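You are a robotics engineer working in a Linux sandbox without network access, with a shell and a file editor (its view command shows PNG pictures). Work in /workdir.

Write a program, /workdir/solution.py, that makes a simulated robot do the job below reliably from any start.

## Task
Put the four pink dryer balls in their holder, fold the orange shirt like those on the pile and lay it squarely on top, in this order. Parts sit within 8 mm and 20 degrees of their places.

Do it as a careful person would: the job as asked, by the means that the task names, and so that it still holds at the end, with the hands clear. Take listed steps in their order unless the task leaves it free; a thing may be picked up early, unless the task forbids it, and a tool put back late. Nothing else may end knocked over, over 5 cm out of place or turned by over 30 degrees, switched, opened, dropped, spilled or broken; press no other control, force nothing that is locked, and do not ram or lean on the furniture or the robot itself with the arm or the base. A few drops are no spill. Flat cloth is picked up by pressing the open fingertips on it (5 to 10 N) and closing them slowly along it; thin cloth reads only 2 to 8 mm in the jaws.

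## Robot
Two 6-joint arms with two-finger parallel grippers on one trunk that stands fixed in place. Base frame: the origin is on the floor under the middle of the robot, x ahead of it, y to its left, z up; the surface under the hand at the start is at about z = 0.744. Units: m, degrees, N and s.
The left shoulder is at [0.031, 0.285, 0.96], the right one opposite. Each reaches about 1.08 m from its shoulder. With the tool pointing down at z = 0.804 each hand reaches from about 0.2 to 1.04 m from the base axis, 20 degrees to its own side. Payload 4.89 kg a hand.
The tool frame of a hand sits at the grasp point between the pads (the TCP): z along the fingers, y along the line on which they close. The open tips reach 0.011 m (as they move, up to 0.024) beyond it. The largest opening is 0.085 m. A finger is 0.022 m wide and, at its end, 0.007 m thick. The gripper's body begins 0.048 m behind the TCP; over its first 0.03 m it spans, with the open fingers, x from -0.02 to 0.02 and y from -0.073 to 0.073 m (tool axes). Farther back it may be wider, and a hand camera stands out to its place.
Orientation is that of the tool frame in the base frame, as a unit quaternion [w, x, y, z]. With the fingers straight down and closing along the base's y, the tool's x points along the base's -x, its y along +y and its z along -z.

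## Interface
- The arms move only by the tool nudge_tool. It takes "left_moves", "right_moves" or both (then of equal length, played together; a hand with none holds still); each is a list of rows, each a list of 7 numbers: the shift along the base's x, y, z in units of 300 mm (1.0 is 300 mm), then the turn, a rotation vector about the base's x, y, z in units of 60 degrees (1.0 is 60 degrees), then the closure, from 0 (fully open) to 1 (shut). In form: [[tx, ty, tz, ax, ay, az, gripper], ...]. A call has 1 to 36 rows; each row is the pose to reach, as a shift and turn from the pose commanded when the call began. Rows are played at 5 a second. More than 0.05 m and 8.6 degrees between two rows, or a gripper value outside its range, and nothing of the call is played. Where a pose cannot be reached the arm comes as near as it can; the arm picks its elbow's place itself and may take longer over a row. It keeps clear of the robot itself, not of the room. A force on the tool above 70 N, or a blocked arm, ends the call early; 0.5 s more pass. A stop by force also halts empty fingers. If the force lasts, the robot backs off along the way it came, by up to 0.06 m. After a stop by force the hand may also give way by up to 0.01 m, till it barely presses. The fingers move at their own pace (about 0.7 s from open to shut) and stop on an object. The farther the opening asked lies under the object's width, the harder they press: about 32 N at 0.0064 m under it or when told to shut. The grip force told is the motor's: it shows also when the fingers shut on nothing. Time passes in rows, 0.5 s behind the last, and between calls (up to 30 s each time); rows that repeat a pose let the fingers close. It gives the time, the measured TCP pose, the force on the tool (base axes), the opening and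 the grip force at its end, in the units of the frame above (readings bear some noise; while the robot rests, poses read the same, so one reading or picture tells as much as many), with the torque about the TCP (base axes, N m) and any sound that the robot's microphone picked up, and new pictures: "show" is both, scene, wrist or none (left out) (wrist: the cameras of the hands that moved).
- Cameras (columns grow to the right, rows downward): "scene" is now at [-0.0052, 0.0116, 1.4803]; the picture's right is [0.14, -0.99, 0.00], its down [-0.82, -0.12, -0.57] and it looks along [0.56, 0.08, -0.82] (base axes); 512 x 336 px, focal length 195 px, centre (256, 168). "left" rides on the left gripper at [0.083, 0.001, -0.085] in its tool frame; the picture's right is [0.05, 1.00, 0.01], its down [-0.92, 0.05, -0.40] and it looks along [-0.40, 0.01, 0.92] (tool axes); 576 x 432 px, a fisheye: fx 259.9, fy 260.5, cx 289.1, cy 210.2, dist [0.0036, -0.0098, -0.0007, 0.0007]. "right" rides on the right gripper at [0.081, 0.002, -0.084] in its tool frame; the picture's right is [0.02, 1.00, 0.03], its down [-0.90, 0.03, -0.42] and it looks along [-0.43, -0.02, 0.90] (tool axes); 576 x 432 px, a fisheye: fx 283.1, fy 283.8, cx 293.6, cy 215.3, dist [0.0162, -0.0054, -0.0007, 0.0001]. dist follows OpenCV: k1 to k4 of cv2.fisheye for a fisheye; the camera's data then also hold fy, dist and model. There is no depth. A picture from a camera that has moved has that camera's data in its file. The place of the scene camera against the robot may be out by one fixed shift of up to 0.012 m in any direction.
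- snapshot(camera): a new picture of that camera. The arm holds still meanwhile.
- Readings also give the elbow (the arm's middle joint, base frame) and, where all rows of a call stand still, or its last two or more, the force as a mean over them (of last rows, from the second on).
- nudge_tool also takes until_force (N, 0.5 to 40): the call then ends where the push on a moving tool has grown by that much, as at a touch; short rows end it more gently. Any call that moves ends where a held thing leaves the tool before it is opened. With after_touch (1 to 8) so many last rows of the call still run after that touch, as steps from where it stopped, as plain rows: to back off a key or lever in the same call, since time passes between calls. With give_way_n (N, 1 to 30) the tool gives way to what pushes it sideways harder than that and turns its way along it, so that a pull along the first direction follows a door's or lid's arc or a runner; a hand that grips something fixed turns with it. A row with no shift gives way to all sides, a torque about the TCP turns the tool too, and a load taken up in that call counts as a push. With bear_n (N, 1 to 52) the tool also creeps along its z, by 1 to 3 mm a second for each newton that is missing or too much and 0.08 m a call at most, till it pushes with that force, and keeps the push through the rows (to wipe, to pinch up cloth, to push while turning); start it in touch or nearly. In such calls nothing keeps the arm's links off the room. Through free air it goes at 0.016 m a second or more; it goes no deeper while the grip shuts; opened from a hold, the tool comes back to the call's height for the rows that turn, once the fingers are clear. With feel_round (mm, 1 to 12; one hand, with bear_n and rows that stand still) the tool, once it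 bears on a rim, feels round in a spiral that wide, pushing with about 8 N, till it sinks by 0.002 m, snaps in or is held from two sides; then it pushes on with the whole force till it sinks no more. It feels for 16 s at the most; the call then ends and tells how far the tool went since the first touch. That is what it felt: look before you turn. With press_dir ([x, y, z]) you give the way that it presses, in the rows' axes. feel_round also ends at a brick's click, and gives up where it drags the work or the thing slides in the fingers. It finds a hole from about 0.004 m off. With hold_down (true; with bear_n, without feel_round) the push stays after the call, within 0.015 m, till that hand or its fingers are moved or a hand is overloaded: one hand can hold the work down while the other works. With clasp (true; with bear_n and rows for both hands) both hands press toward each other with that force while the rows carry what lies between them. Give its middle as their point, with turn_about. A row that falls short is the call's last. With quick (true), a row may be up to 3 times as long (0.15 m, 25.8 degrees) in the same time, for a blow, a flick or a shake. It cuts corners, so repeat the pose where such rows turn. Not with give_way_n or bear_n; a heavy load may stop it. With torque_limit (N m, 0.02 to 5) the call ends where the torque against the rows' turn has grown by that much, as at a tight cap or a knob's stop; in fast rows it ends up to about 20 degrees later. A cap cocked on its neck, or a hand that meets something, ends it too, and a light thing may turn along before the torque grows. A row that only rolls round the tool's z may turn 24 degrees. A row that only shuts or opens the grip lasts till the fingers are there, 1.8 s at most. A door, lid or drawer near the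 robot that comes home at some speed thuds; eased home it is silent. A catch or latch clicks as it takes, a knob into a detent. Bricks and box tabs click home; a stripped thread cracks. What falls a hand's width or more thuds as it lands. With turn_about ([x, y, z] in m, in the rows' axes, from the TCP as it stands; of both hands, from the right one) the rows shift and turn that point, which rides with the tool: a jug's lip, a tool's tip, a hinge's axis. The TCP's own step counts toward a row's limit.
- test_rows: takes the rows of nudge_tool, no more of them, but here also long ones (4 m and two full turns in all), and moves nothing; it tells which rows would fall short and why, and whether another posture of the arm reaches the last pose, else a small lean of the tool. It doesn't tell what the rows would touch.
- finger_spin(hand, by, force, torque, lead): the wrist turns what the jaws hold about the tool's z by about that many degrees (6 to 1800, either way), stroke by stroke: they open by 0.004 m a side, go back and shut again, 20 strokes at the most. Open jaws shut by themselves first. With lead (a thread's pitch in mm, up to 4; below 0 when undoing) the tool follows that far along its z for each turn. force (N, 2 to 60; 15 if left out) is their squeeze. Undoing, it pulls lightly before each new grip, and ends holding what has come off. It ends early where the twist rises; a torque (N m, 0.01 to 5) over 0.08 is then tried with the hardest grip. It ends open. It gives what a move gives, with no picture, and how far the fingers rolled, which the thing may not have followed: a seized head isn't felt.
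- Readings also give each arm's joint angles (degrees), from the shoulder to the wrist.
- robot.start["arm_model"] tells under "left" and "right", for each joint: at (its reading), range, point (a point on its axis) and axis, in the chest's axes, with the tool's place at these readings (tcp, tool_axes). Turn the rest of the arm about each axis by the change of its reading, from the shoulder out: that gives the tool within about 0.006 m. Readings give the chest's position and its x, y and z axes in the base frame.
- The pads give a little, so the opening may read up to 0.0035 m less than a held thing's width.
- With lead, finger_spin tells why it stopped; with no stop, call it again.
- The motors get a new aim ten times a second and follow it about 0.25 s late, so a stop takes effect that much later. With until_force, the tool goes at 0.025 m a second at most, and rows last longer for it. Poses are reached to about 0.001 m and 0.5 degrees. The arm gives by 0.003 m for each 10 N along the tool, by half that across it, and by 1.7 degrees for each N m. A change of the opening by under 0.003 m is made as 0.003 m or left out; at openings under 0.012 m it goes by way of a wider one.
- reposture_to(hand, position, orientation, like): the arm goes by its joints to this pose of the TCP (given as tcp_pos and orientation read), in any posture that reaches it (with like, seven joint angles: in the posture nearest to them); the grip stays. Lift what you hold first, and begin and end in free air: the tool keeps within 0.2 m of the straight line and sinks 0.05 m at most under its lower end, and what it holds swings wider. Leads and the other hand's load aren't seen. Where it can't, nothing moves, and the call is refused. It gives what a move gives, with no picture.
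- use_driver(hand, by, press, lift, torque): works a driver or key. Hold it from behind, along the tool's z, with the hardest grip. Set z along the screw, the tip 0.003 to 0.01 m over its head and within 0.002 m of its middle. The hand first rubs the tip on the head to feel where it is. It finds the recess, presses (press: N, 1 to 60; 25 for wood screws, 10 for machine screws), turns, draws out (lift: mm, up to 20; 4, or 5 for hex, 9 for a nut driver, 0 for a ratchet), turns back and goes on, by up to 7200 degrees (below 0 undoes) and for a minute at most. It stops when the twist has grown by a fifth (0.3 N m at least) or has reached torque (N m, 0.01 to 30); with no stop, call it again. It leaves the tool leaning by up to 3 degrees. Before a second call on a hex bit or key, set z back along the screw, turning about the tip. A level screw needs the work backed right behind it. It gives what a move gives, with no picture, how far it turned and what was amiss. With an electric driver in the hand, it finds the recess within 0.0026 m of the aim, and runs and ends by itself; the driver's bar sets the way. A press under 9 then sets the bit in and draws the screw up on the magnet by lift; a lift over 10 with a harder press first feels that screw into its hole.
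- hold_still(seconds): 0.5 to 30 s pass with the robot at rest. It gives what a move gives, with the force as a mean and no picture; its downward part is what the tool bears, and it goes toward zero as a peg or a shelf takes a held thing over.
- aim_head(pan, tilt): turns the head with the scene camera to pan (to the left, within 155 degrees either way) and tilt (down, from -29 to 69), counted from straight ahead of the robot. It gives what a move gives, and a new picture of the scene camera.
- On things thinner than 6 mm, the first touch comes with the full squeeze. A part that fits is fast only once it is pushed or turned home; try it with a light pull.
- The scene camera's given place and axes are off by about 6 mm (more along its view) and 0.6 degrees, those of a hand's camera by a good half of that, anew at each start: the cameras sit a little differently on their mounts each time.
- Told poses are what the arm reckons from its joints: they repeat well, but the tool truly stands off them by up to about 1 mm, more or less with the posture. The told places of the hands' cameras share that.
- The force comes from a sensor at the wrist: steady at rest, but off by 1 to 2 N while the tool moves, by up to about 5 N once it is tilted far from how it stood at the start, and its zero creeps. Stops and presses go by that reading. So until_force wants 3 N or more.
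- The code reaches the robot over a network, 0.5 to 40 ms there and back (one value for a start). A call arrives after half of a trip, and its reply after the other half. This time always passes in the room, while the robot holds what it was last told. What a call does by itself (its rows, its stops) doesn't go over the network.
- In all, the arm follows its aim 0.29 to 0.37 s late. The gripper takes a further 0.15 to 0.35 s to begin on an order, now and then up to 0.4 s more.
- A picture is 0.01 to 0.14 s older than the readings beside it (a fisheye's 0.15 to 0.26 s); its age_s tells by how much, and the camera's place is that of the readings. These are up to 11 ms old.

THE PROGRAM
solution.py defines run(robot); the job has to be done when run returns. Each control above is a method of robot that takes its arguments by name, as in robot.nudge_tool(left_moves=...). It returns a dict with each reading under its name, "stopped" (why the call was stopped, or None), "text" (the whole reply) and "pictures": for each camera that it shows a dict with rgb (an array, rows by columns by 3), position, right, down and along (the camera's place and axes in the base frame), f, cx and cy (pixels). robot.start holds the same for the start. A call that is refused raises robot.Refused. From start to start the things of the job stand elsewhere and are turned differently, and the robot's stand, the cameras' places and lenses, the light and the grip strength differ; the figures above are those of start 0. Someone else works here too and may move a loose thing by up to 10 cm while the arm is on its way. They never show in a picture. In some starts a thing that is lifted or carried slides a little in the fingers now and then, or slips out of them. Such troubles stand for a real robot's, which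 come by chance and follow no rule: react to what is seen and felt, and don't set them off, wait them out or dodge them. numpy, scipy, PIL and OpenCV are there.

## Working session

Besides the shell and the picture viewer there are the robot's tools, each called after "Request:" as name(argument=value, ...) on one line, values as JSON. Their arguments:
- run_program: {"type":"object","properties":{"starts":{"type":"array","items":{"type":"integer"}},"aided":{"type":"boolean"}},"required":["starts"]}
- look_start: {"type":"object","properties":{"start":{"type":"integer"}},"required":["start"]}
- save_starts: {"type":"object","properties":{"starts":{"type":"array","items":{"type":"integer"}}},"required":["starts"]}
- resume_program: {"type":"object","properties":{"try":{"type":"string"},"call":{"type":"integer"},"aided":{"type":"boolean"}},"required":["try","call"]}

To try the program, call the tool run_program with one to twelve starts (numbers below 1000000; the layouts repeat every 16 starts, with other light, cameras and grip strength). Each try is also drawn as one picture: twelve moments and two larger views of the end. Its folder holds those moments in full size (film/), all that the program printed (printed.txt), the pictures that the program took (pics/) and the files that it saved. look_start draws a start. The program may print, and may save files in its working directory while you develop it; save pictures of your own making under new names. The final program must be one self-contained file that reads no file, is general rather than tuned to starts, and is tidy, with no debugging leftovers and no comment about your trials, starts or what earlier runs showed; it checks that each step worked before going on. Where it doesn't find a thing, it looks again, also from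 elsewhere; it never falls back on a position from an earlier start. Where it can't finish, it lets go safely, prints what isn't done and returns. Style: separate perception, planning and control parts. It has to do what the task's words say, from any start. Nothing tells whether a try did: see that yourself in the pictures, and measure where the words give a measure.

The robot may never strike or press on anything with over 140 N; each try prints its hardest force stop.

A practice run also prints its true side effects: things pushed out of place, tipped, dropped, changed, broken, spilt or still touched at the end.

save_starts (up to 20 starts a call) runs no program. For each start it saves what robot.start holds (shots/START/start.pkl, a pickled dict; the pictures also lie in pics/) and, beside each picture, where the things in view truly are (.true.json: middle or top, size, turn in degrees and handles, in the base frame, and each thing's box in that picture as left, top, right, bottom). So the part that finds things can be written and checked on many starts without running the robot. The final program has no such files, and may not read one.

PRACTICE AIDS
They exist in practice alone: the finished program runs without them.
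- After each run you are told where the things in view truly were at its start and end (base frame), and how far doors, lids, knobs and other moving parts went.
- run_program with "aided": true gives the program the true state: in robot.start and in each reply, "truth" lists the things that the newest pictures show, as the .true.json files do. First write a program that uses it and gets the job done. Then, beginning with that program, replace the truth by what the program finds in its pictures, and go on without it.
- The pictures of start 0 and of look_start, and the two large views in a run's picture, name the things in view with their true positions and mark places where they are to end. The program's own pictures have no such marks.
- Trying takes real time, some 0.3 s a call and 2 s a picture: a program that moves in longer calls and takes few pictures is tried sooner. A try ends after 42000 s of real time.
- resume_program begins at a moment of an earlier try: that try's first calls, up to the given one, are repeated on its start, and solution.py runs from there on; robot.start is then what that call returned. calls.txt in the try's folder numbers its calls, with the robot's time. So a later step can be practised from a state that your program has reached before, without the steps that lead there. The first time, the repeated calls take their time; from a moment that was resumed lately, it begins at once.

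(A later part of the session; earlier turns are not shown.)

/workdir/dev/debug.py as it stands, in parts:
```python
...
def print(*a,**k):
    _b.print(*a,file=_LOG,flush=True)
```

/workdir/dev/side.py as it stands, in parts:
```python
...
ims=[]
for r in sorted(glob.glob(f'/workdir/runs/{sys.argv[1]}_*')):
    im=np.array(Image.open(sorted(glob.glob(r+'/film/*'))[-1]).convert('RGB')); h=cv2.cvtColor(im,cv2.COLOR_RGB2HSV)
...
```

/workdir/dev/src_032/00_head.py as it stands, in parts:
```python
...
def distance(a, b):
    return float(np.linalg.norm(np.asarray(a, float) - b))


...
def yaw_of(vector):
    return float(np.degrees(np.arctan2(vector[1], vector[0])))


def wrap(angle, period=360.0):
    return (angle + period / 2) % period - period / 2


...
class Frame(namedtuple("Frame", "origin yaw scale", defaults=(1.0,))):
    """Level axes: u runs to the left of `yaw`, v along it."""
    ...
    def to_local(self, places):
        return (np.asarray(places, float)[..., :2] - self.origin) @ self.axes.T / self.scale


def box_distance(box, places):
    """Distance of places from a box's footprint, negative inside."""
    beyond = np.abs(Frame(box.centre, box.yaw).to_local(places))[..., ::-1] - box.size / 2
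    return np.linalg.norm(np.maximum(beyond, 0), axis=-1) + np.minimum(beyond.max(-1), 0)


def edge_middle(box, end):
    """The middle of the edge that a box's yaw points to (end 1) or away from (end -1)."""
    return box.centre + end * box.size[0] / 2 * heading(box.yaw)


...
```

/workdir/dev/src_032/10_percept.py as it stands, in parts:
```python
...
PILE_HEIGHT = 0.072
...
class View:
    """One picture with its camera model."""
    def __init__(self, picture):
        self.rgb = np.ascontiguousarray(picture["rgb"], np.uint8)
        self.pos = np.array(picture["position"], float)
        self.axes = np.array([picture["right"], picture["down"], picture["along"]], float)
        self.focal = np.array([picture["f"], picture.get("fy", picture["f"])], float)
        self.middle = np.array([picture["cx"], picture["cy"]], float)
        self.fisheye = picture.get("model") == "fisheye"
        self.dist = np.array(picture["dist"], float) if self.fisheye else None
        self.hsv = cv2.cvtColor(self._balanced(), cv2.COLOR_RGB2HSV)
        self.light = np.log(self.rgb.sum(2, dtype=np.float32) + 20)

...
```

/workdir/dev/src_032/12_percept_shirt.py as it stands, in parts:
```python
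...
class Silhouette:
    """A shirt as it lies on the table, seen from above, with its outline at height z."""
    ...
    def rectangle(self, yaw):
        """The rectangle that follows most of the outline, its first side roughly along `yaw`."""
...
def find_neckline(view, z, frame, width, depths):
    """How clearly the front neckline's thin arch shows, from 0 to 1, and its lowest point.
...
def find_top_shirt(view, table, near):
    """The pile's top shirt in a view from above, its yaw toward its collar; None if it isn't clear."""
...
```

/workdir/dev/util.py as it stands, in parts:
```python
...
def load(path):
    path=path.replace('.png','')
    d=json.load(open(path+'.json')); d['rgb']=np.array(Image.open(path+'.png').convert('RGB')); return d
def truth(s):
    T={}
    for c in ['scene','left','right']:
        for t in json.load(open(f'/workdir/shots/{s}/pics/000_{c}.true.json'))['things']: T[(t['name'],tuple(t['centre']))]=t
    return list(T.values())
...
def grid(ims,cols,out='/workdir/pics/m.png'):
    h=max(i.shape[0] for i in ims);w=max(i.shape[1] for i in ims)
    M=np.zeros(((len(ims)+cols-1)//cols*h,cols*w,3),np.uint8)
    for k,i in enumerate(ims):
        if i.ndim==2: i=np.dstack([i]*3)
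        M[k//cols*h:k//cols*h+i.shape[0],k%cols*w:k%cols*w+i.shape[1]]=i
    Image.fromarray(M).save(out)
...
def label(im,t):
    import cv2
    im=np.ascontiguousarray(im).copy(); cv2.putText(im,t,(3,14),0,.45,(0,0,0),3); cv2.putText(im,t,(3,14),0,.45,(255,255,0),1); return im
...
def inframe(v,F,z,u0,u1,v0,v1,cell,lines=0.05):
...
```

```bash
cd /workdir/dev && cat > judge.py <<'E'
"judge.py batch [starts]: last look at the pile of a final build, against the true outline of the pile's top shirt"
import cv2,sys,os,glob; from util import *; from lib import *
ims=[]
runs=sorted(glob.glob(f'/workdir/runs/{sys.argv[1]}_*'))
if sys.argv[2:]: runs=[r for r in runs if r.split('start')[1] in sys.argv[2:]]
cell=.0006 if len(runs)>6 else .00042
for r in runs:
    s=int(r.split('start')[1]); T=truth(s%16)
    ps=[t for t in T if 'folded' in t['name']]
    if not ps:
        for k in (16,32,48):
            try: ps=ps or [t for t in truth(s%16+k) if 'folded' in t['name']]
            except Exception: pass
    p=max(ps,key=lambda t:t['centre'][2]); z=[t for t in T if 'holder' in t['name']][0]['foot_top_z'][0]
    C=np.array(p['corners'])[:,:2]; c=C.mean(0)
    class Tb:
        def margin(self,pl): return np.ones(np.asarray(pl).shape[:-1])
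    tb=Tb(); tb.z=z
    fs=[f for f in sorted(glob.glob(r+'/pics/*.png')) if 'scene' not in f]
    over=[f for f in fs if (lambda d:distance(d['position'][:2],c)<.12 and d['position'][2]>z+.3)(json.load(open(f[:-4]+'.json')))]
    pile=None
    for f in over:
        pile=find_top_shirt(View(load(f)),tb,c)
        if pile: break
    e=[C[k]-C[k-1] for k in range(4)]; yaw=pile.yaw+np.mean([wrap(yaw_of(x)-pile.yaw,90) for x in e])
    F=Frame(c,yaw); L=F.to_local(C); size=2*np.abs(L).mean(0)
    v=View(load(over[-1])); sh=Silhouette(v,tb,c,z+PILE_HEIGHT+.014); b=sh.rectangle(yaw)
    lo,hi=np.percentile(F.to_local(sh.outline),(2,98),axis=0); oh=(np.array([-lo,hi])-size/2)*1000
    n=find_neckline(v,sh.z+.016,Frame(edge_middle(b,1),b.yaw+180),.025,(.025,.07))
    print(s,'pile',(size*1000).round(),'shirt',(b.size[::-1]*1000).round(),'off',(F.to_local(b.centre)*1000).round(),'yaw %.0f'%wrap(b.yaw-yaw),'overhang R,fold,L,collar',oh.ravel().round(),'stick %.0f'%(1000*box_distance(b,sh.outline).max()),'neck %.2f u=%.0f'%(n[0],n[1][0]*1000))
    im,px=inframe(v,F,z+.088,-.125,.125,-.125,.125,cell,0)
    cv2.polylines(im,[px(L)],True,(0,0,255),1); ims.append(label(im,str(s)))
grid(ims,4 if len(runs)>6 else 3)
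E
python3 judge.py 032
```

```text
100 pile [171. 174.] shirt [165. 166.] off [0. 1.] yaw 1 overhang R,fold,L,collar [-2. -4.  1. -0.] stick 4 neck 0.69 u=-6
101 pile [171. 174.] shirt [165. 169.] off [-12.   1.] yaw 2 overhang R,fold,L,collar [ 13.  -3. -12.   2.] stick 6 neck 0.88 u=9
102 pile [172. 174.] shirt [169. 168.] off [-3.  8.] yaw -0 overhang R,fold,L,collar [ 8. -7. -1.  8.] stick 7 neck 0.81 u=15
103 pile [171. 174.] shirt [171. 172.] off [ 1. -5.] yaw 1 overhang R,fold,L,collar [-1.  6.  5. -4.] stick 3 neck 0.88 u=-18
104 pile [171. 175.] shirt [170. 165.] off [-7. -9.] yaw -0 overhang R,fold,L,collar [10.  4. -3. -9.] stick 6 neck 0.90 u=-9
108 pile [171. 174.] shirt [167. 170.] off [ 3. -6.] yaw -3 overhang R,fold,L,collar [-1.  7.  4. -4.] stick 8 neck 0.97 u=-1
109 pile [171. 175.] shirt [188. 176.] off [-16.  -7.] yaw 1 overhang R,fold,L,collar [27.  8. -6. -0.] stick 9 neck 0.84 u=-6
110 pile [171. 174.] shirt [163. 167.] off [ 1. -4.] yaw -1 overhang R,fold,L,collar [-2.  3. -1. -5.] stick 4 neck 0.63 u=15
111 pile [171. 175.] shirt [170. 164.] off [-10.  -3.] yaw 5 overhang R,fold,L,collar [11.  1. -6.  2.] stick 9 neck 0.97 u=-9
112 pile [171. 174.] shirt [182. 174.] off [-10. -16.] yaw 5 overhang R,fold,L,collar [ 16.  18.   8. -10.] stick 12 neck 0.88 u=-16
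113 pile [171. 175.] shirt [151. 171.] off [ -1. -13.] yaw 1 overhang R,fold,L,collar [ -8.  17.  -8. -10.] stick 7 neck 0.96 u=-1
115 pile [171. 175.] shirt [156. 172.] off [-8. -1.] yaw 8 overhang R,fold,L,collar [ 6.  6. -8.  1.] stick 6 neck 0.86 u=-17
```

View /workdir/pics/m.png

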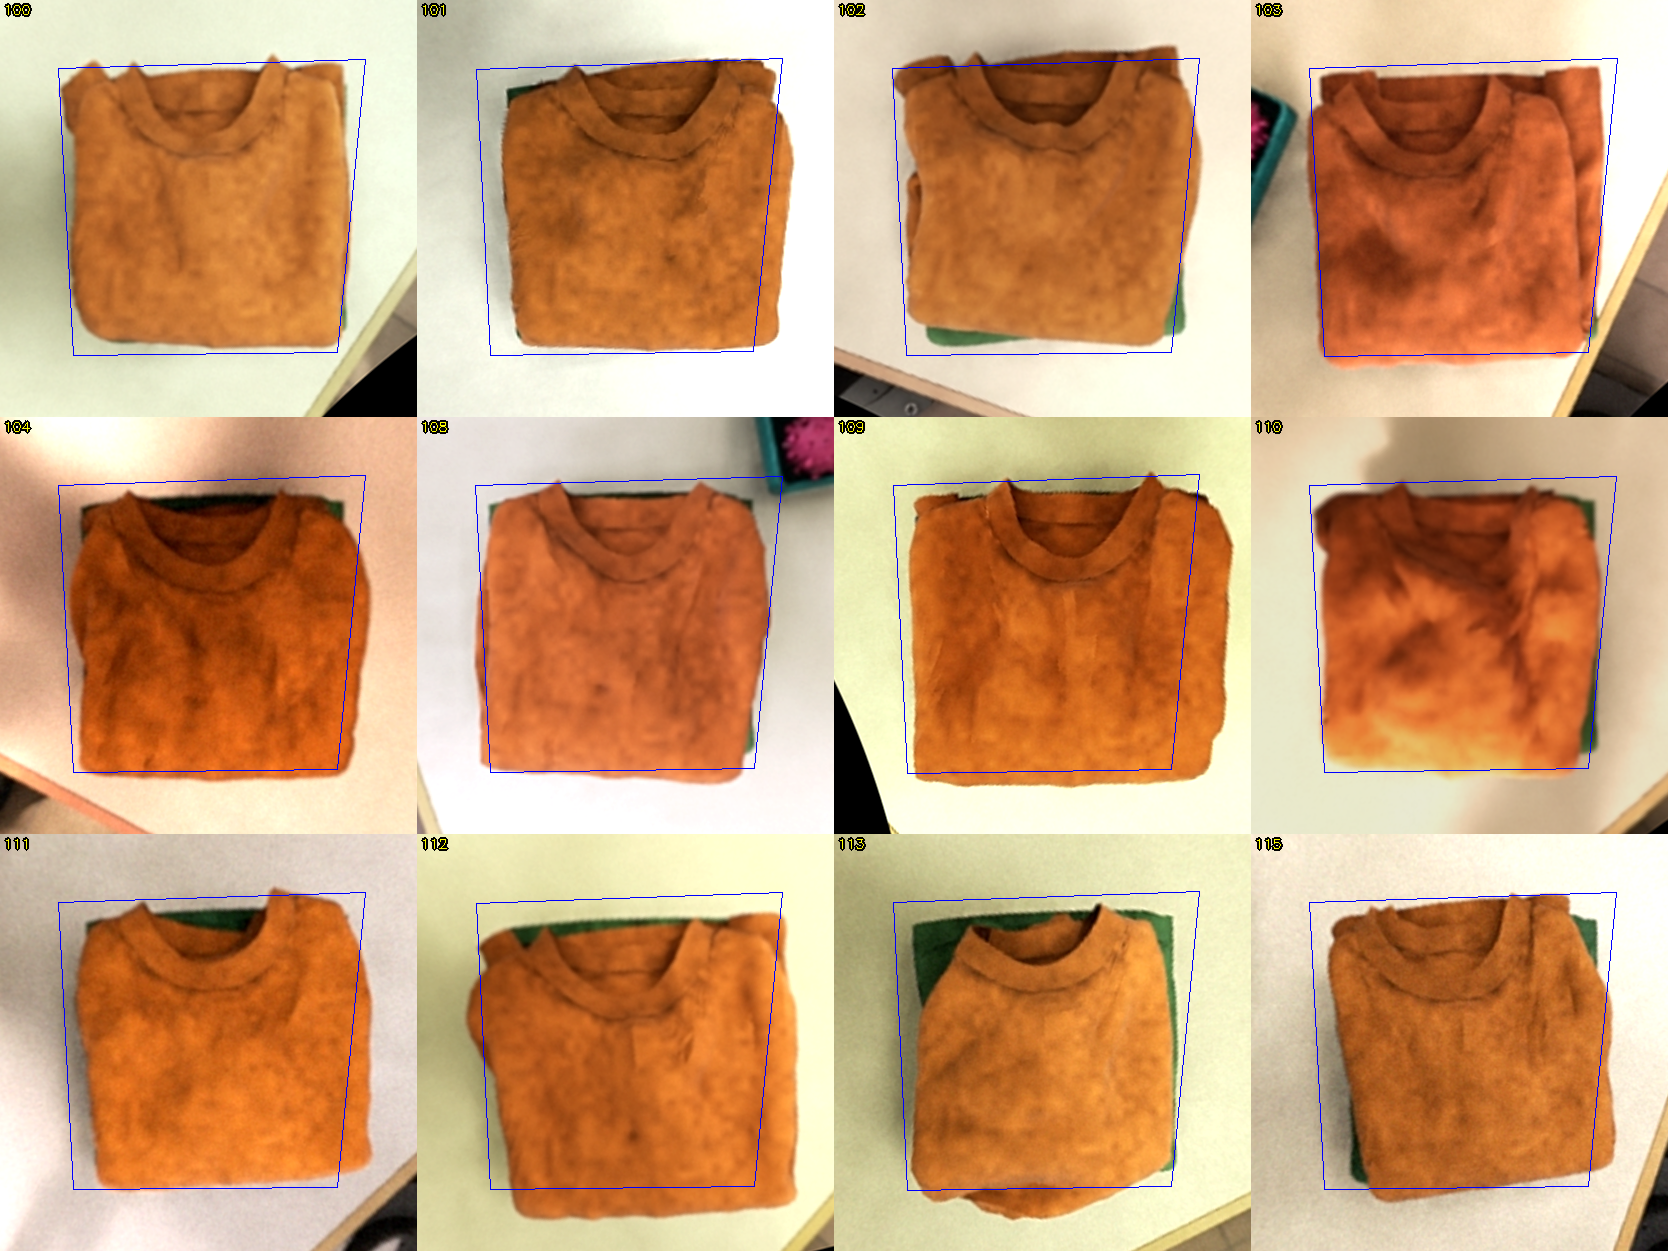

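```bash
cd /workdir/dev && cat > judge2.py <<'E'
"bare pile (last look before stacking) and end state, each at its own level, with the true outline of the top green shirt"
import cv2,sys,os,glob; from util import *; from lib import *
ims=[]
runs=sorted(glob.glob(f'/workdir/runs/{sys.argv[1]}_*'))
if sys.argv[2:]: runs=[r for r in runs if r.split('start')[1] in sys.argv[2:]]
for r in runs:
    s=int(r.split('start')[1]); T=truth(s%16)
    p=max([t for t in T if 'folded' in t['name']],key=lambda t:t['centre'][2]); z=[t for t in T if 'holder' in t['name']][0]['foot_top_z'][0]
    C=np.array(p['corners'])[:,:2]; c=C.mean(0)
    class Tb:
        def margin(self,pl): return np.ones(np.asarray(pl).shape[:-1])
    tb=Tb(); tb.z=z
    fs=[f for f in sorted(glob.glob(r+'/pics/*.png')) if 'scene' not in f]
    over=[f for f in fs if (lambda d:distance(d['position'][:2],c)<.12 and d['position'][2]>z+.3)(json.load(open(f[:-4]+'.json')))]
    got=[(f,find_top_shirt(View(load(f)),tb,c)) for f in over]; f,pile=[g for g in got if g[1]][-1]
    e=[C[k]-C[k-1] for k in range(4)]; yaw=pile.yaw+np.mean([wrap(yaw_of(x)-pile.yaw,90) for x in e])
    F=Frame(c,yaw); L=F.to_local(C)
    print(s,'vision pile off',(F.to_local(pile.centre)*1000).round(),'size',(pile.size[::-1]*1000).round(),'yaw %.1f'%wrap(pile.yaw-yaw),'true mid',(F.to_local(p['centre'])*1000).round(),'cam',(F.to_local(View(load(f)).pos)*1000).round())
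    for ff,zz in ((f,.069),(over[-1],.088)):
        im,px=inframe(View(load(ff)),F,z+zz,-.125,.125,-.125,.125,.0006 if len(runs)<7 else .0009,0)
        cv2.polylines(im,[px(L)],True,(0,0,255),1); ims.append(label(im,str(s)))
grid(ims,4 if len(runs)<7 else 6)
E
python3 judge2.py 032
```

```text
100 vision pile off [-5.  2.] size [165. 168.] yaw 1.2 true mid [-6.  4.] cam [-19. -10.]
101 vision pile off [-8.  1.] size [165. 169.] yaw 1.5 true mid [-6.  3.] cam [-14. -15.]
102 vision pile off [-8.  2.] size [169. 174.] yaw 2.3 true mid [-6.  4.] cam [ 2. -5.]
103 vision pile off [-5. -2.] size [165. 170.] yaw 1.5 true mid [-7.  4.] cam [-20. -14.]
104 vision pile off [-6. -1.] size [169. 171.] yaw 1.6 true mid [-6.  4.] cam [  7. -14.]
108 vision pile off [-2.  0.] size [169. 173.] yaw 2.0 true mid [-6.  4.] cam [13.  1.]
109 vision pile off [-9. -0.] size [173. 178.] yaw 1.7 true mid [-6.  4.] cam [ 9. -3.]
110 vision pile off [-5.  1.] size [166. 169.] yaw 1.4 true mid [-6.  4.] cam [-17.  -7.]
111 vision pile off [-6.  1.] size [169. 172.] yaw 1.6 true mid [-6.  3.] cam [-18.  -6.]
112 vision pile off [-6. -5.] size [171. 175.] yaw 1.5 true mid [-7.  4.] cam [-11. -22.]
113 vision pile off [-5.  1.] size [168. 172.] yaw 2.4 true mid [-6.  4.] cam [  3. -10.]
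115 vision pile off [-6. -2.] size [166. 170.] yaw 2.2 true mid [-6.  4.] cam [-20. -12.]
```

View /workdir/pics/m.png

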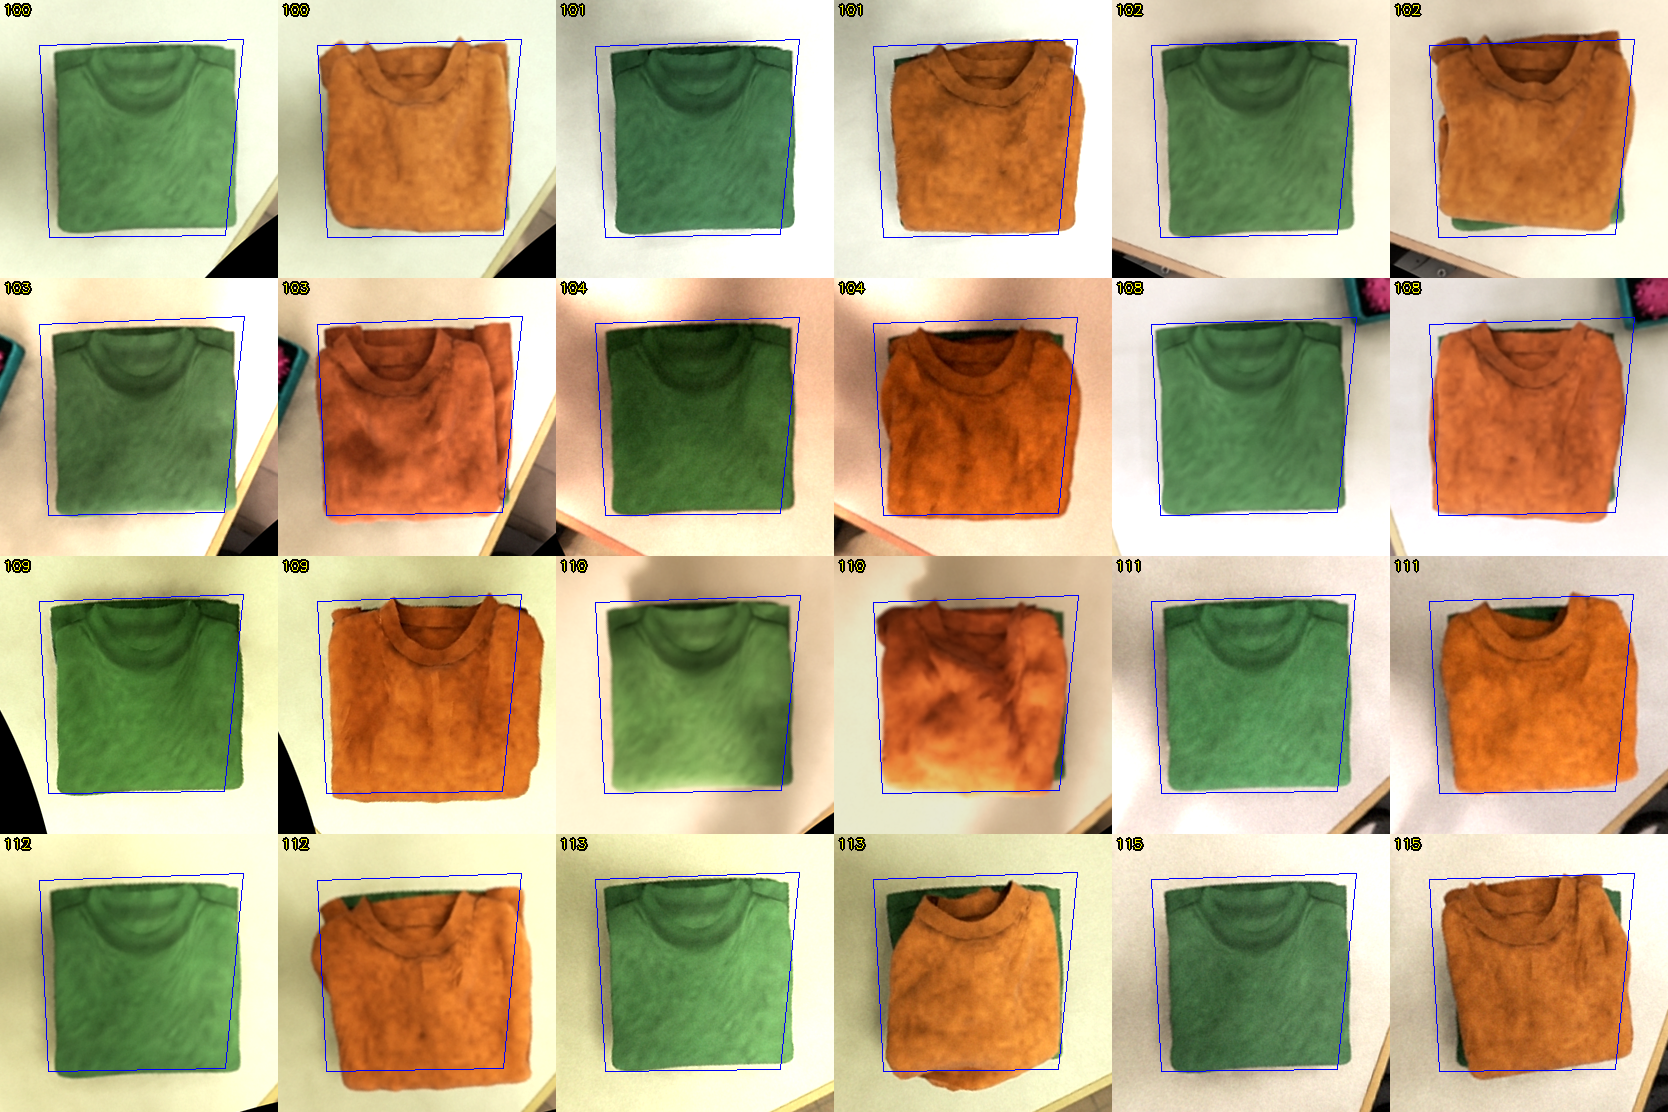

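```bash
cd /workdir/dev && cat > sq2.py <<'E'
"sq2.py 032s110 from to [more runs from to]: the pictures of a final build's run"
import cv2,sys,os,glob; from util import *
ims=[]; a=sys.argv[1:]
for k in range(0,len(a),3):
    b,s=a[k].split('s'); fs=sorted(glob.glob(f'/workdir/runs/{b}_start{s}/pics/*.png'))
    for f in fs:
        n=int(os.path.basename(f)[:3])
        if int(a[k+1])<=n<=int(a[k+2]): ims.append(label(cv2.resize(load(f)['rgb'],(384,288),interpolation=cv2.INTER_AREA),s+' '+os.path.basename(f)[:-4]))
grid(ims,4)
E
for s in 108 109 110 113; do echo $s $(ls ../runs/032_start$s/pics/*.png | xargs -n1 basename | sed 's/.png//' | tr '\n' ' '); done; python3 sq2.py 032s110 145 196 032s113 160 206
```

```text
108 000_left 000_right 000_scene 002_scene 003_left 004_right 010_right 012_right 018_right 021_right 027_right 029_left 032_left 042_right 044_right 050_right 052_right 059_right 061_right 063_right 069_right 072_right 078_right 080_right 083_right 089_right 091_right 098_right 100_right 102_right 105_left 107_left 110_scene 112_scene 117_left 121_scene 124_right 134_left 142_left 148_left 154_left 161_left 169_left 176_left 179_left 182_left 192_left 201_left 210_left 212_right 226_right 232_right 234_right
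109 000_left 000_right 000_scene 002_scene 003_left 004_right 010_right 012_right 019_right 021_right 027_right 029_right 031_right 038_right 040_right 046_right 048_right 050_right 057_right 059_right 065_right 067_right 070_right 076_right 078_right 084_right 086_right 089_right 091_left 093_left 096_scene 098_scene 103_left 107_scene 110_right 120_left 128_left 133_left 141_left 146_left 149_scene 151_scene 155_left 159_scene 162_right 170_left 175_left 177_scene 179_scene 183_left 187_scene 190_right 198_left 205_left 211_left 213_left 215_scene 217_scene 220_right 228_left 235_left 241_left 243_left 253_left 258_left 267_left 269_right 284_right 289_right 291_right
110 000_left 000_right 000_scene 002_scene 003_left 004_right 010_right 013_right 019_right 021_right 027_right 029_right 032_right 038_right 040_right 046_right 048_right 051_right 057_right 059_right 065_right 067_right 070_right 076_right 078_right 084_right 086_right 088_right 091_left 093_left 096_scene 098_scene 103_left 107_scene 110_right 120_left 128_left 136_left 142_left 146_left 148_left 158_left 167_left 177_left 179_right 193_right 199_right 201_right
113 000_left 000_right 000_scene 002_scene 003_left 004_right 010_right 013_right 019_right 021_right 027_right 030_right 032_right 038_right 040_right 046_right 049_right 051_right 057_right 059_right 066_right 068_right 070_right 077_right 079_right 085_right 087_right 090_right 092_right 095_left 097_scene 099_scene 104_left 108_scene 111_right 121_right 129_right 137_right 140_right 143_right 153_right 162_right 171_right 174_right 188_right 202_right 208_right 210_right
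```

View /workdir/pics/m.png

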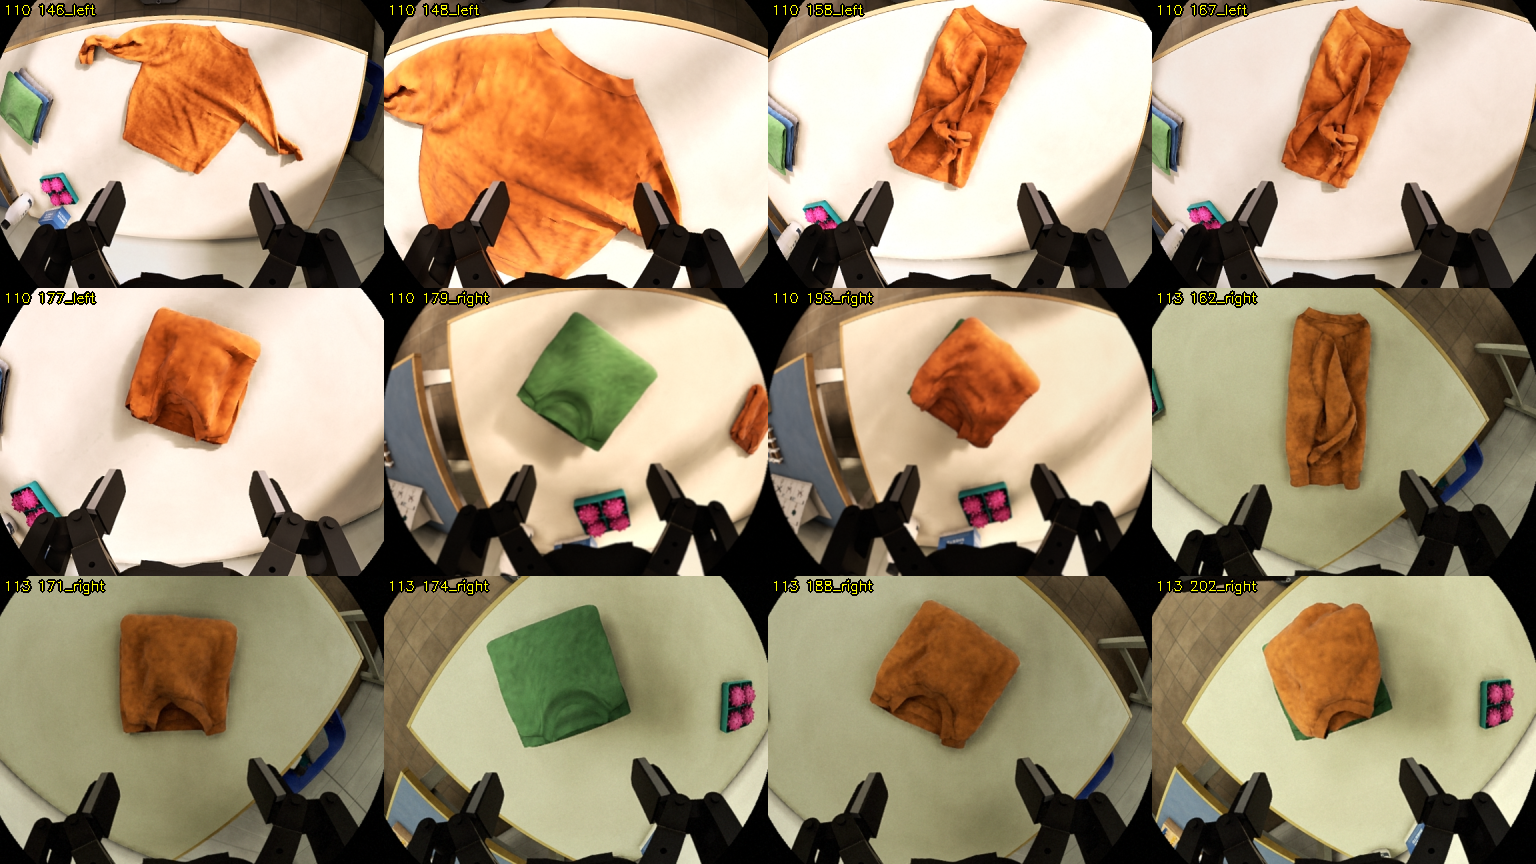

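```bash
cd /workdir/dev; python3 sq2.py 032s108 130 182 032s109 120 146 032s109 170 211; sed -n 108,135p ../runs/032_start108/calls.txt | tr '\n' ';'
```

```text
108 160.7 s nudge_tool;109 163.8 s nudge_tool;110 163.8 s snapshot;111 174.5 s nudge_tool;112 179.3 s nudge_tool;113 184.2 s nudge_tool;114 188.3 s nudge_tool;115 191.6 s nudge_tool;116 191.6 s snapshot;117 202.2 s nudge_tool;118 205.5 s nudge_tool;119 208.7 s nudge_tool;120 211.4 s nudge_tool;121 211.4 s snapshot;122 221.1 s nudge_tool;123 223.6 s nudge_tool;124 226.5 s nudge_tool;125 229.2 s nudge_tool;126 229.2 s snapshot;127 235.2 s nudge_tool;128 236.4 s nudge_tool;129 238.7 s nudge_tool;130 240.9 s nudge_tool;131 243.5 s nudge_tool;132 243.5 s snapshot;133 253.7 s nudge_tool;134 259.0 s nudge_tool;135 263.8 s nudge_tool;
```

View /workdir/pics/m.png

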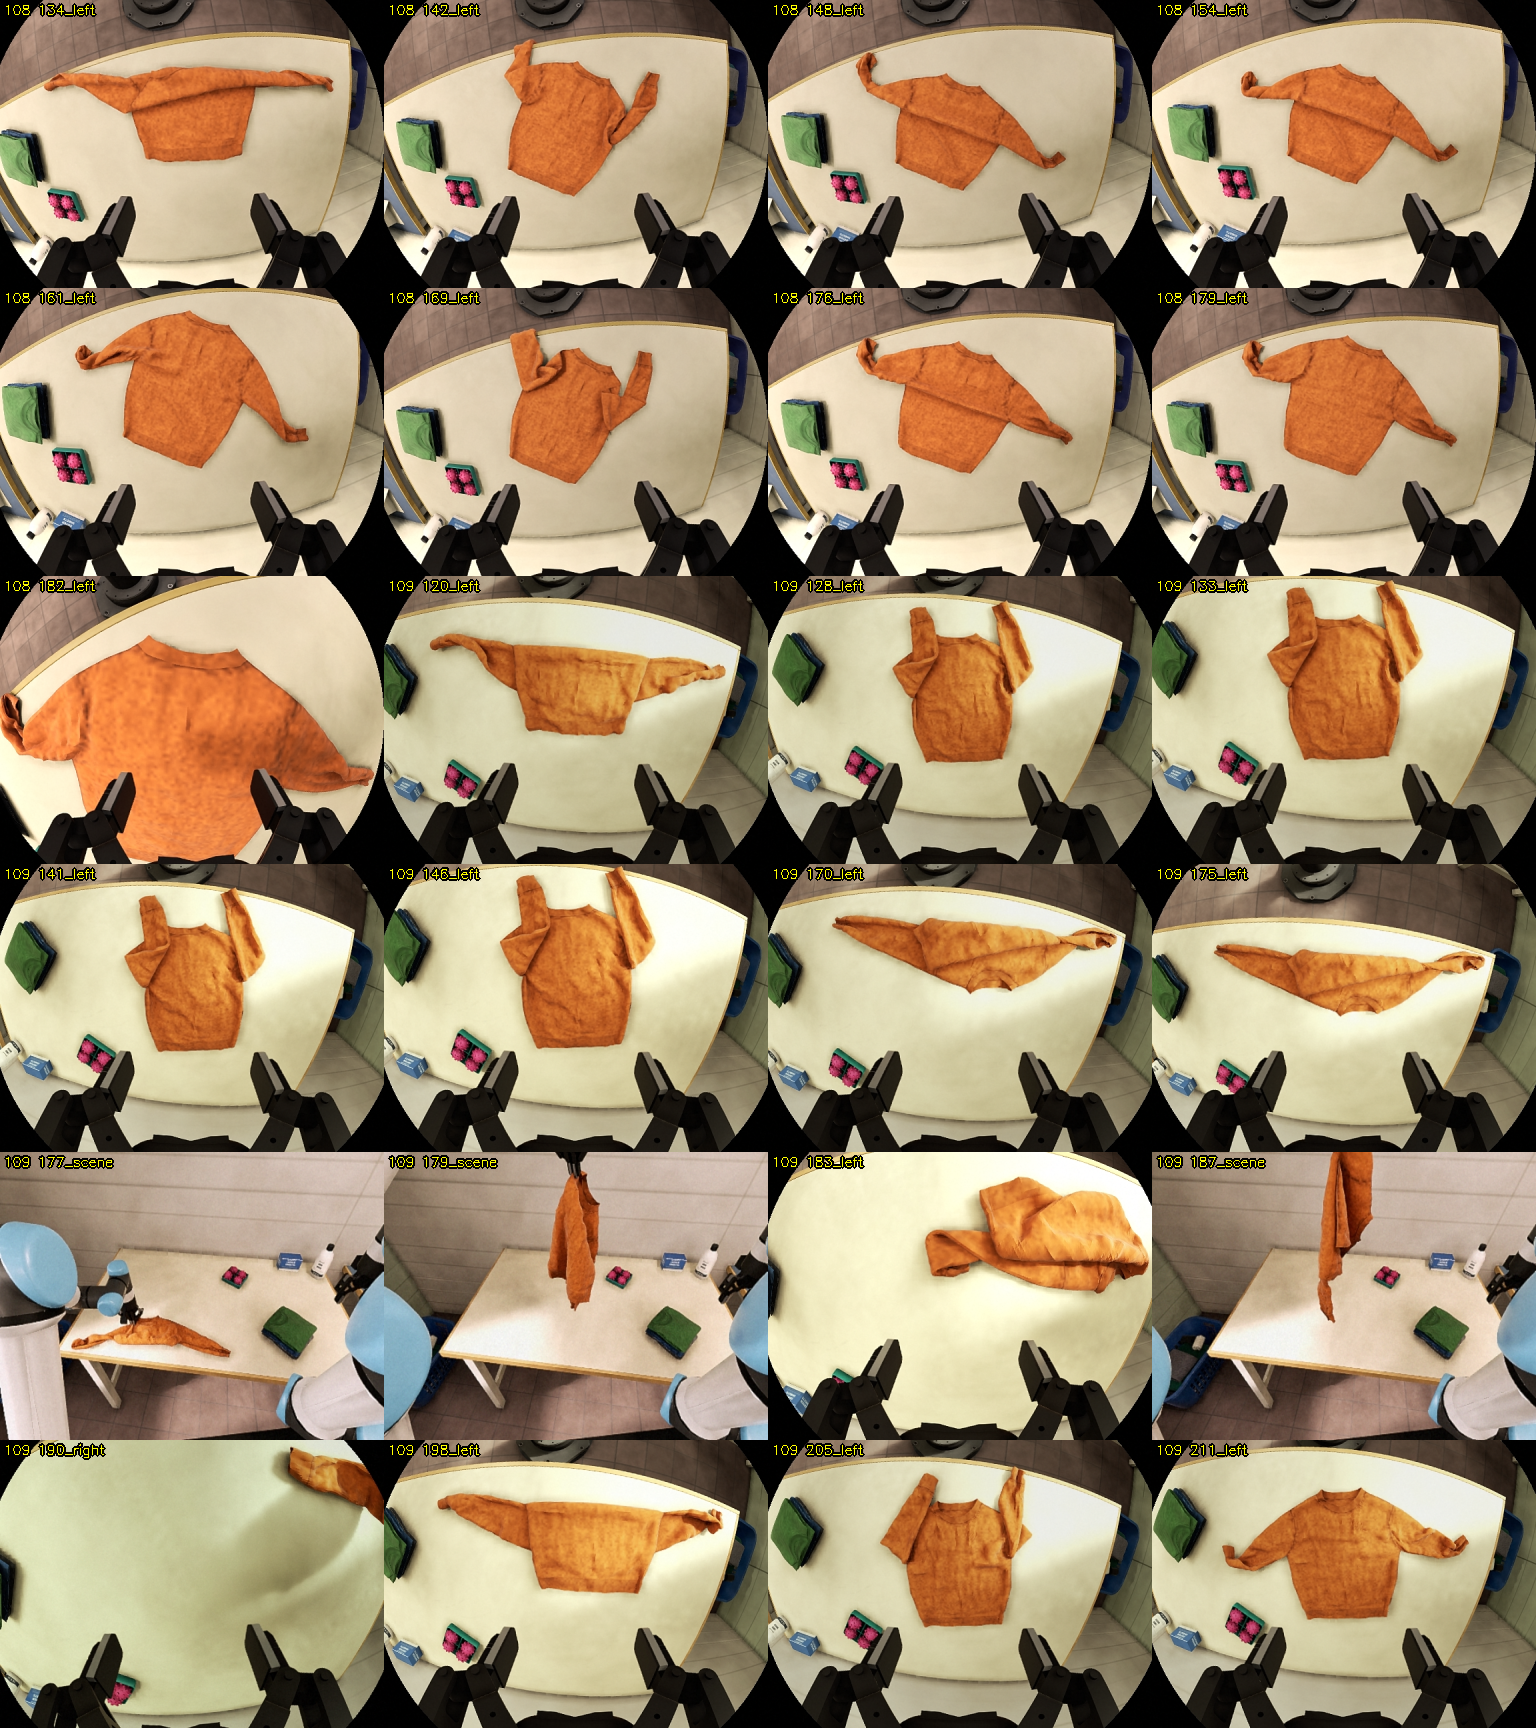

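```bash
cd /workdir/dev && ls -t exp | head -60 | tr '\n' ' '; echo; ls ../runs | tr '\n' ' '; echo; for f in pre full lab labrun; do echo "--- $f"; cat exp/$f.py; done; echo ---debug; cat debug.py
```

```text
full.py e29.py e26.py e25.py lab.py labrun.py b23.py e14.py e13.py e12.py e11.py e10.py e9.py b14.py col.py b12.py e8.py e7.py e6.py e5.py e4.py pre.py e3.py cl.py balls.py 
002_start1 003_start0 004_start0 004_start1 004_start15 005_start0 005_start1 005_start10 005_start12 005_start15 005_start2 005_start3 005_start4 005_start5 005_start6 005_start7 005_start8 006_start0 006_start1 006_start11 006_start13 006_start14 006_start15 006_start2 006_start3 006_start4 006_start5 006_start6 006_start9 007_start0 007_start10 007_start13 007_start15 007_start2 007_start3 007_start4 007_start5 007_start6 007_start7 007_start8 007_start9 008_start8 009_start8 010_start8 011_start0 011_start1 011_start11 011_start12 011_start14 011_start2 011_start3 011_start4 011_start5 011_start6 011_start8 011_start9 012_start16 012_start17 012_start20 012_start21 012_start22 012_start23 012_start24 012_start26 012_start27 012_start28 012_start29 012_start31 013_start0 013_start2 013_start3 013_start6 014_start32 014_start33 014_start34 014_start35 014_start36 014_start37 014_start38 014_start39 014_start41 014_start44 014_start46 014_start47 015_start48 015_start49 015_start51 015_start52 015_start54 015_start55 015_start56 015_start58 015_start60 015_start61 015_start63 015_start65 016_start61 017_start61 018_start61 019_start61 020_start61 021_start61 022_start61 023_start64 023_start67 023_start68 023_start70 023_start71 023_start72 023_start74 023_start76 023_start77 023_start79 023_start81 023_start97 024_start64 024_start67 024_start68 024_start70 024_start71 024_start72 024_start74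 024_start76 024_start77 024_start79 024_start81 024_start97 025_start68 026_start68 027_start68 028_start80 028_start82 028_start84 028_start85 028_start86 028_start87 028_start89 028_start90 028_start91 028_start92 028_start94 028_start97 029_start68 030_start68 031_start68 032_start100 032_start101 032_start102 032_start103 032_start104 032_start108 032_start109 032_start110 032_start111 032_start112 032_start113 032_start115 
--- pre
import os
START=int(os.getcwd().split('start')[-1].split('_')[0]) if 'start' in os.getcwd() else -1
def _save(sc): _pickle.dump({k:(v.__dict__ if k=='table' else tuple(v) if isinstance(v,Box) else v) for k,v in sc.__dict__.items() if k!='rig'},open('scene.pkl','wb'))
def _restore(rig,run):
    sc=Scene(rig); d=_pickle.load(open(f'/workdir/runs/{run}/scene.pkl','rb')); sc.__dict__.update(d)
    sc.table=Table(d['table']['corner'],d['table']['yaw'],d['table']['z']); sc.holder=Box(*d['holder']); sc.pile=Box(*d['pile']); return sc
def _begin(robot):
    robot=_Spy(robot); rig=Rig(robot); sc=Scene(rig)
    sc.survey(); BallStowing(rig,sc).run(); _save(sc); print('BALLS DONE',robot.n); return robot,rig,sc
def _mirror(P):
    P=np.array(P,float); return np.vstack([P,P[::-1]*[-1,1]])
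--- full
def _fmt(x):
    if isinstance(x,Silhouette): return f'<area {x.area:.3f}>'
    if isinstance(x,dict): return '{'+' '.join(f'{k}:{_fmt(v)}' for k,v in x.items())+'}'
    if isinstance(x,(tuple,list,np.ndarray)): return '('+','.join(_fmt(v) for v in x)+')'
    return f'{x:.3f}' if isinstance(x,float) else str(x)
def _trace(owner,name):
    f=owner[name] if isinstance(owner,dict) else getattr(owner,name)
    def g(*a,**k):
        r=f(*a,**k); print('   >',name,_fmt(r)); return r
    if isinstance(owner,dict): owner[name]=g
    else: setattr(owner,name,g)
for _n in ('find_body','find_sleeve_end','sleeve_turned_under','shows_front','find_neckline','hanging_length','plan_fold_frame','plan_cuff_frame','find_top_shirt','collar_grip'): _trace(globals(),_n)
for _n in ('span','rectangle'): _trace(Silhouette,_n)
_pc=plan_carry
def plan_carry(*a):
    c=_pc(*a)
    if c: print('   > carry',_fmt(c.grips),[[np.degrees(np.arcsin(np.abs(p.rot[2,1::-1]))).round().tolist() for p in st.values()] for st in c.laying])
    return c
def _logged(name):
    f=globals()[name]
    def g(shape,packet,pile,*a):
        print('   FLAW',name,f(shape,packet,pile,*a),'size',_fmt(packet.size),'pile',_fmt(pile.size),'out',_fmt(float(np.percentile(box_distance(packet,shape.outline),99))),'off',_fmt(Frame(pile.centre,pile.yaw).to_local(packet.centre)),'skew',_fmt(float(wrap(packet.yaw-pile.yaw))))
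        return f(shape,packet,pile,*a) if _STRICT else None
    globals()[name]=g
_STRICT=True
_logged('fold_flaw'); _logged('stack_flaw')
_plain_run,_plain_fold=run,fold_and_stack
def fold_and_stack(rig,scene):
    _save(scene); print('BALLS DONE',rig.robot.n)
    try: return _plain_fold(rig,scene)
    finally: _save(scene)
def run(robot):
    import traceback
    try: _plain_run(_Spy(robot))
    except Exception: print(traceback.format_exc())
--- lab
def _stereo(cl, frame, v, level, tag, h=0.26):
    hand=nearer_hand(frame.to_base([0,v])); pics=[]
    cl.view(frame.to_base([0,v]), level+h, 0.05); base=cl.rig.aim[hand]
    for d in ((0,0),(0,.06),(-.06,0),(0,-.06)):
        if any(d): cl.rig.move(Leg({hand:Pose(base.pos+at(d,0))},BRISK),pause(2))
        pics.append(cl.rig.robot.snapshot(camera=hand)['pictures'][hand])
    t=cl.rig.robot.shirt; z=cl.scene.z+level
    if t: print('STEREO',tag,cl.rig.robot.n,f"top {1000*(t['top_z']-z):.0f} mean {1000*(t['centre'][2]-z):.0f}")
    _pickle.dump({'pics':pics,'frame':(frame.to_base([0,v]),frame.yaw),'z':z,'truth':t,'tag':tag},open(f'st{cl.rig.robot.n:03d}_{tag}.pkl','wb'))
def _pat(cl, places, level, lean=68, gap=0.06, low=0.012, yaw=None):
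    hand=nearer_hand(*places); z=cl.scene.z+level
    rot=tool_axes(outward_yaw(hand,places[0]) if yaw is None else nearest_yaw(hand,places[0],yaw),lean)
    P=lambda p,h:{hand:tips_pose(at(p,z+h),rot,gap)}
    print('PAT strain',[strain(hand,P(p,low)[hand],cl.scene.ground) for p in places])
    cl.travel(P(places[0],.06),*[l for p in places for l in (Leg(P(p,.05)),Leg(P(p,low),.12),pause(1),Leg(P(p,.05),.12))])
def _resume(robot,run):
    robot=_Spy(robot); rig=Rig(robot); sc=_restore(rig,run); _save(sc); return rig,sc
--- labrun
def run(robot):
    import traceback
    try: _lab(robot)
    except Exception: print(traceback.format_exc())
---debug
# ---- development logging (not part of the final program)
import time as _time, pickle as _pickle, sys as _sys
_T0=_time.time()
class _Spy:
    def __init__(s,r):
        s._r=r; s.n=0; s.start=r.start; s.Refused=r.Refused; s.truth=r.start.get('truth'); s.t=r.start.get('t',0); s.log=[]; s.shirt=None; s.cpu=_time.process_time()
    def __getattr__(s,name):
        f=getattr(s._r,name)
        def g(**kw):
            cpu=_time.process_time()-s.cpu
            if _time.time()>_DEADLINE: raise SystemExit('development deadline')
            r=f(**kw); s.n+=1
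            fr=_sys._getframe(1); who=[]
            while fr and len(who)<3:
                if fr.f_code.co_name not in('_play','move','<genexpr>','<listcomp>','look','travel','_go','g'): who.append(fr.f_code.co_name)
                fr=fr.f_back
            who='<'.join(who)
            if 't' in r:
                hs=[h for h in HANDS if h+'_moves' in kw]
                print(f"[{s.n}] {who} rows={len(kw[hs[0]+'_moves']) if hs else name}{'q' if kw.get('quick') else ''} dt={r['t']-s.t:.1f} t={r['t']:.1f} real={_time.time()-_T0:.0f}"+(f" cpu={cpu:.1f}" if cpu>.15 else ''),
                      *[f"{h[0]}:{np.round(r[h+'_tcp_pos'],3).tolist()} F{r[h+'_wrist_force']} g{r[h+'_finger_gap']*1000:.1f}".replace(', ',',') for h in hs], 'STOP '+str(r['stopped']) if r['stopped'] else '',flush=True)
                extra=[l for l in r['text'].split('\n') if not l.startswith(('t:','left_','right_','chest','head pan','left joints','right joints'))]
                if extra: print('     TEXT',' | '.join(extra)[:400])
                s.t=r['t']
            if r.get('truth'):
                s.truth=r['truth']
                for t in s.truth:
                    if 'orange' in t['name']: s.shirt=t
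            for c,p in (r.get('pictures') or {}).items():
                _pickle.dump({'pic':p,'truth':r.get('truth'),'who':who},open(f'v{s.n:03d}_{c}.pkl','wb'))
            s.cpu=_time.process_time()
            return r
        return g
def _shirt(robot,tag=''):
    robot.snapshot(camera='scene'); t=robot.shirt
    if t: print('   SHIRT',tag,robot.n,{k:t.get(k) for k in('centre','top_z','own_corners','neck','lies_open')},flush=True)
    return t
import builtins as _b
_LOG=open('log.txt','w')
def print(*a,**k):
    _b.print(*a,file=_LOG,flush=True)
```

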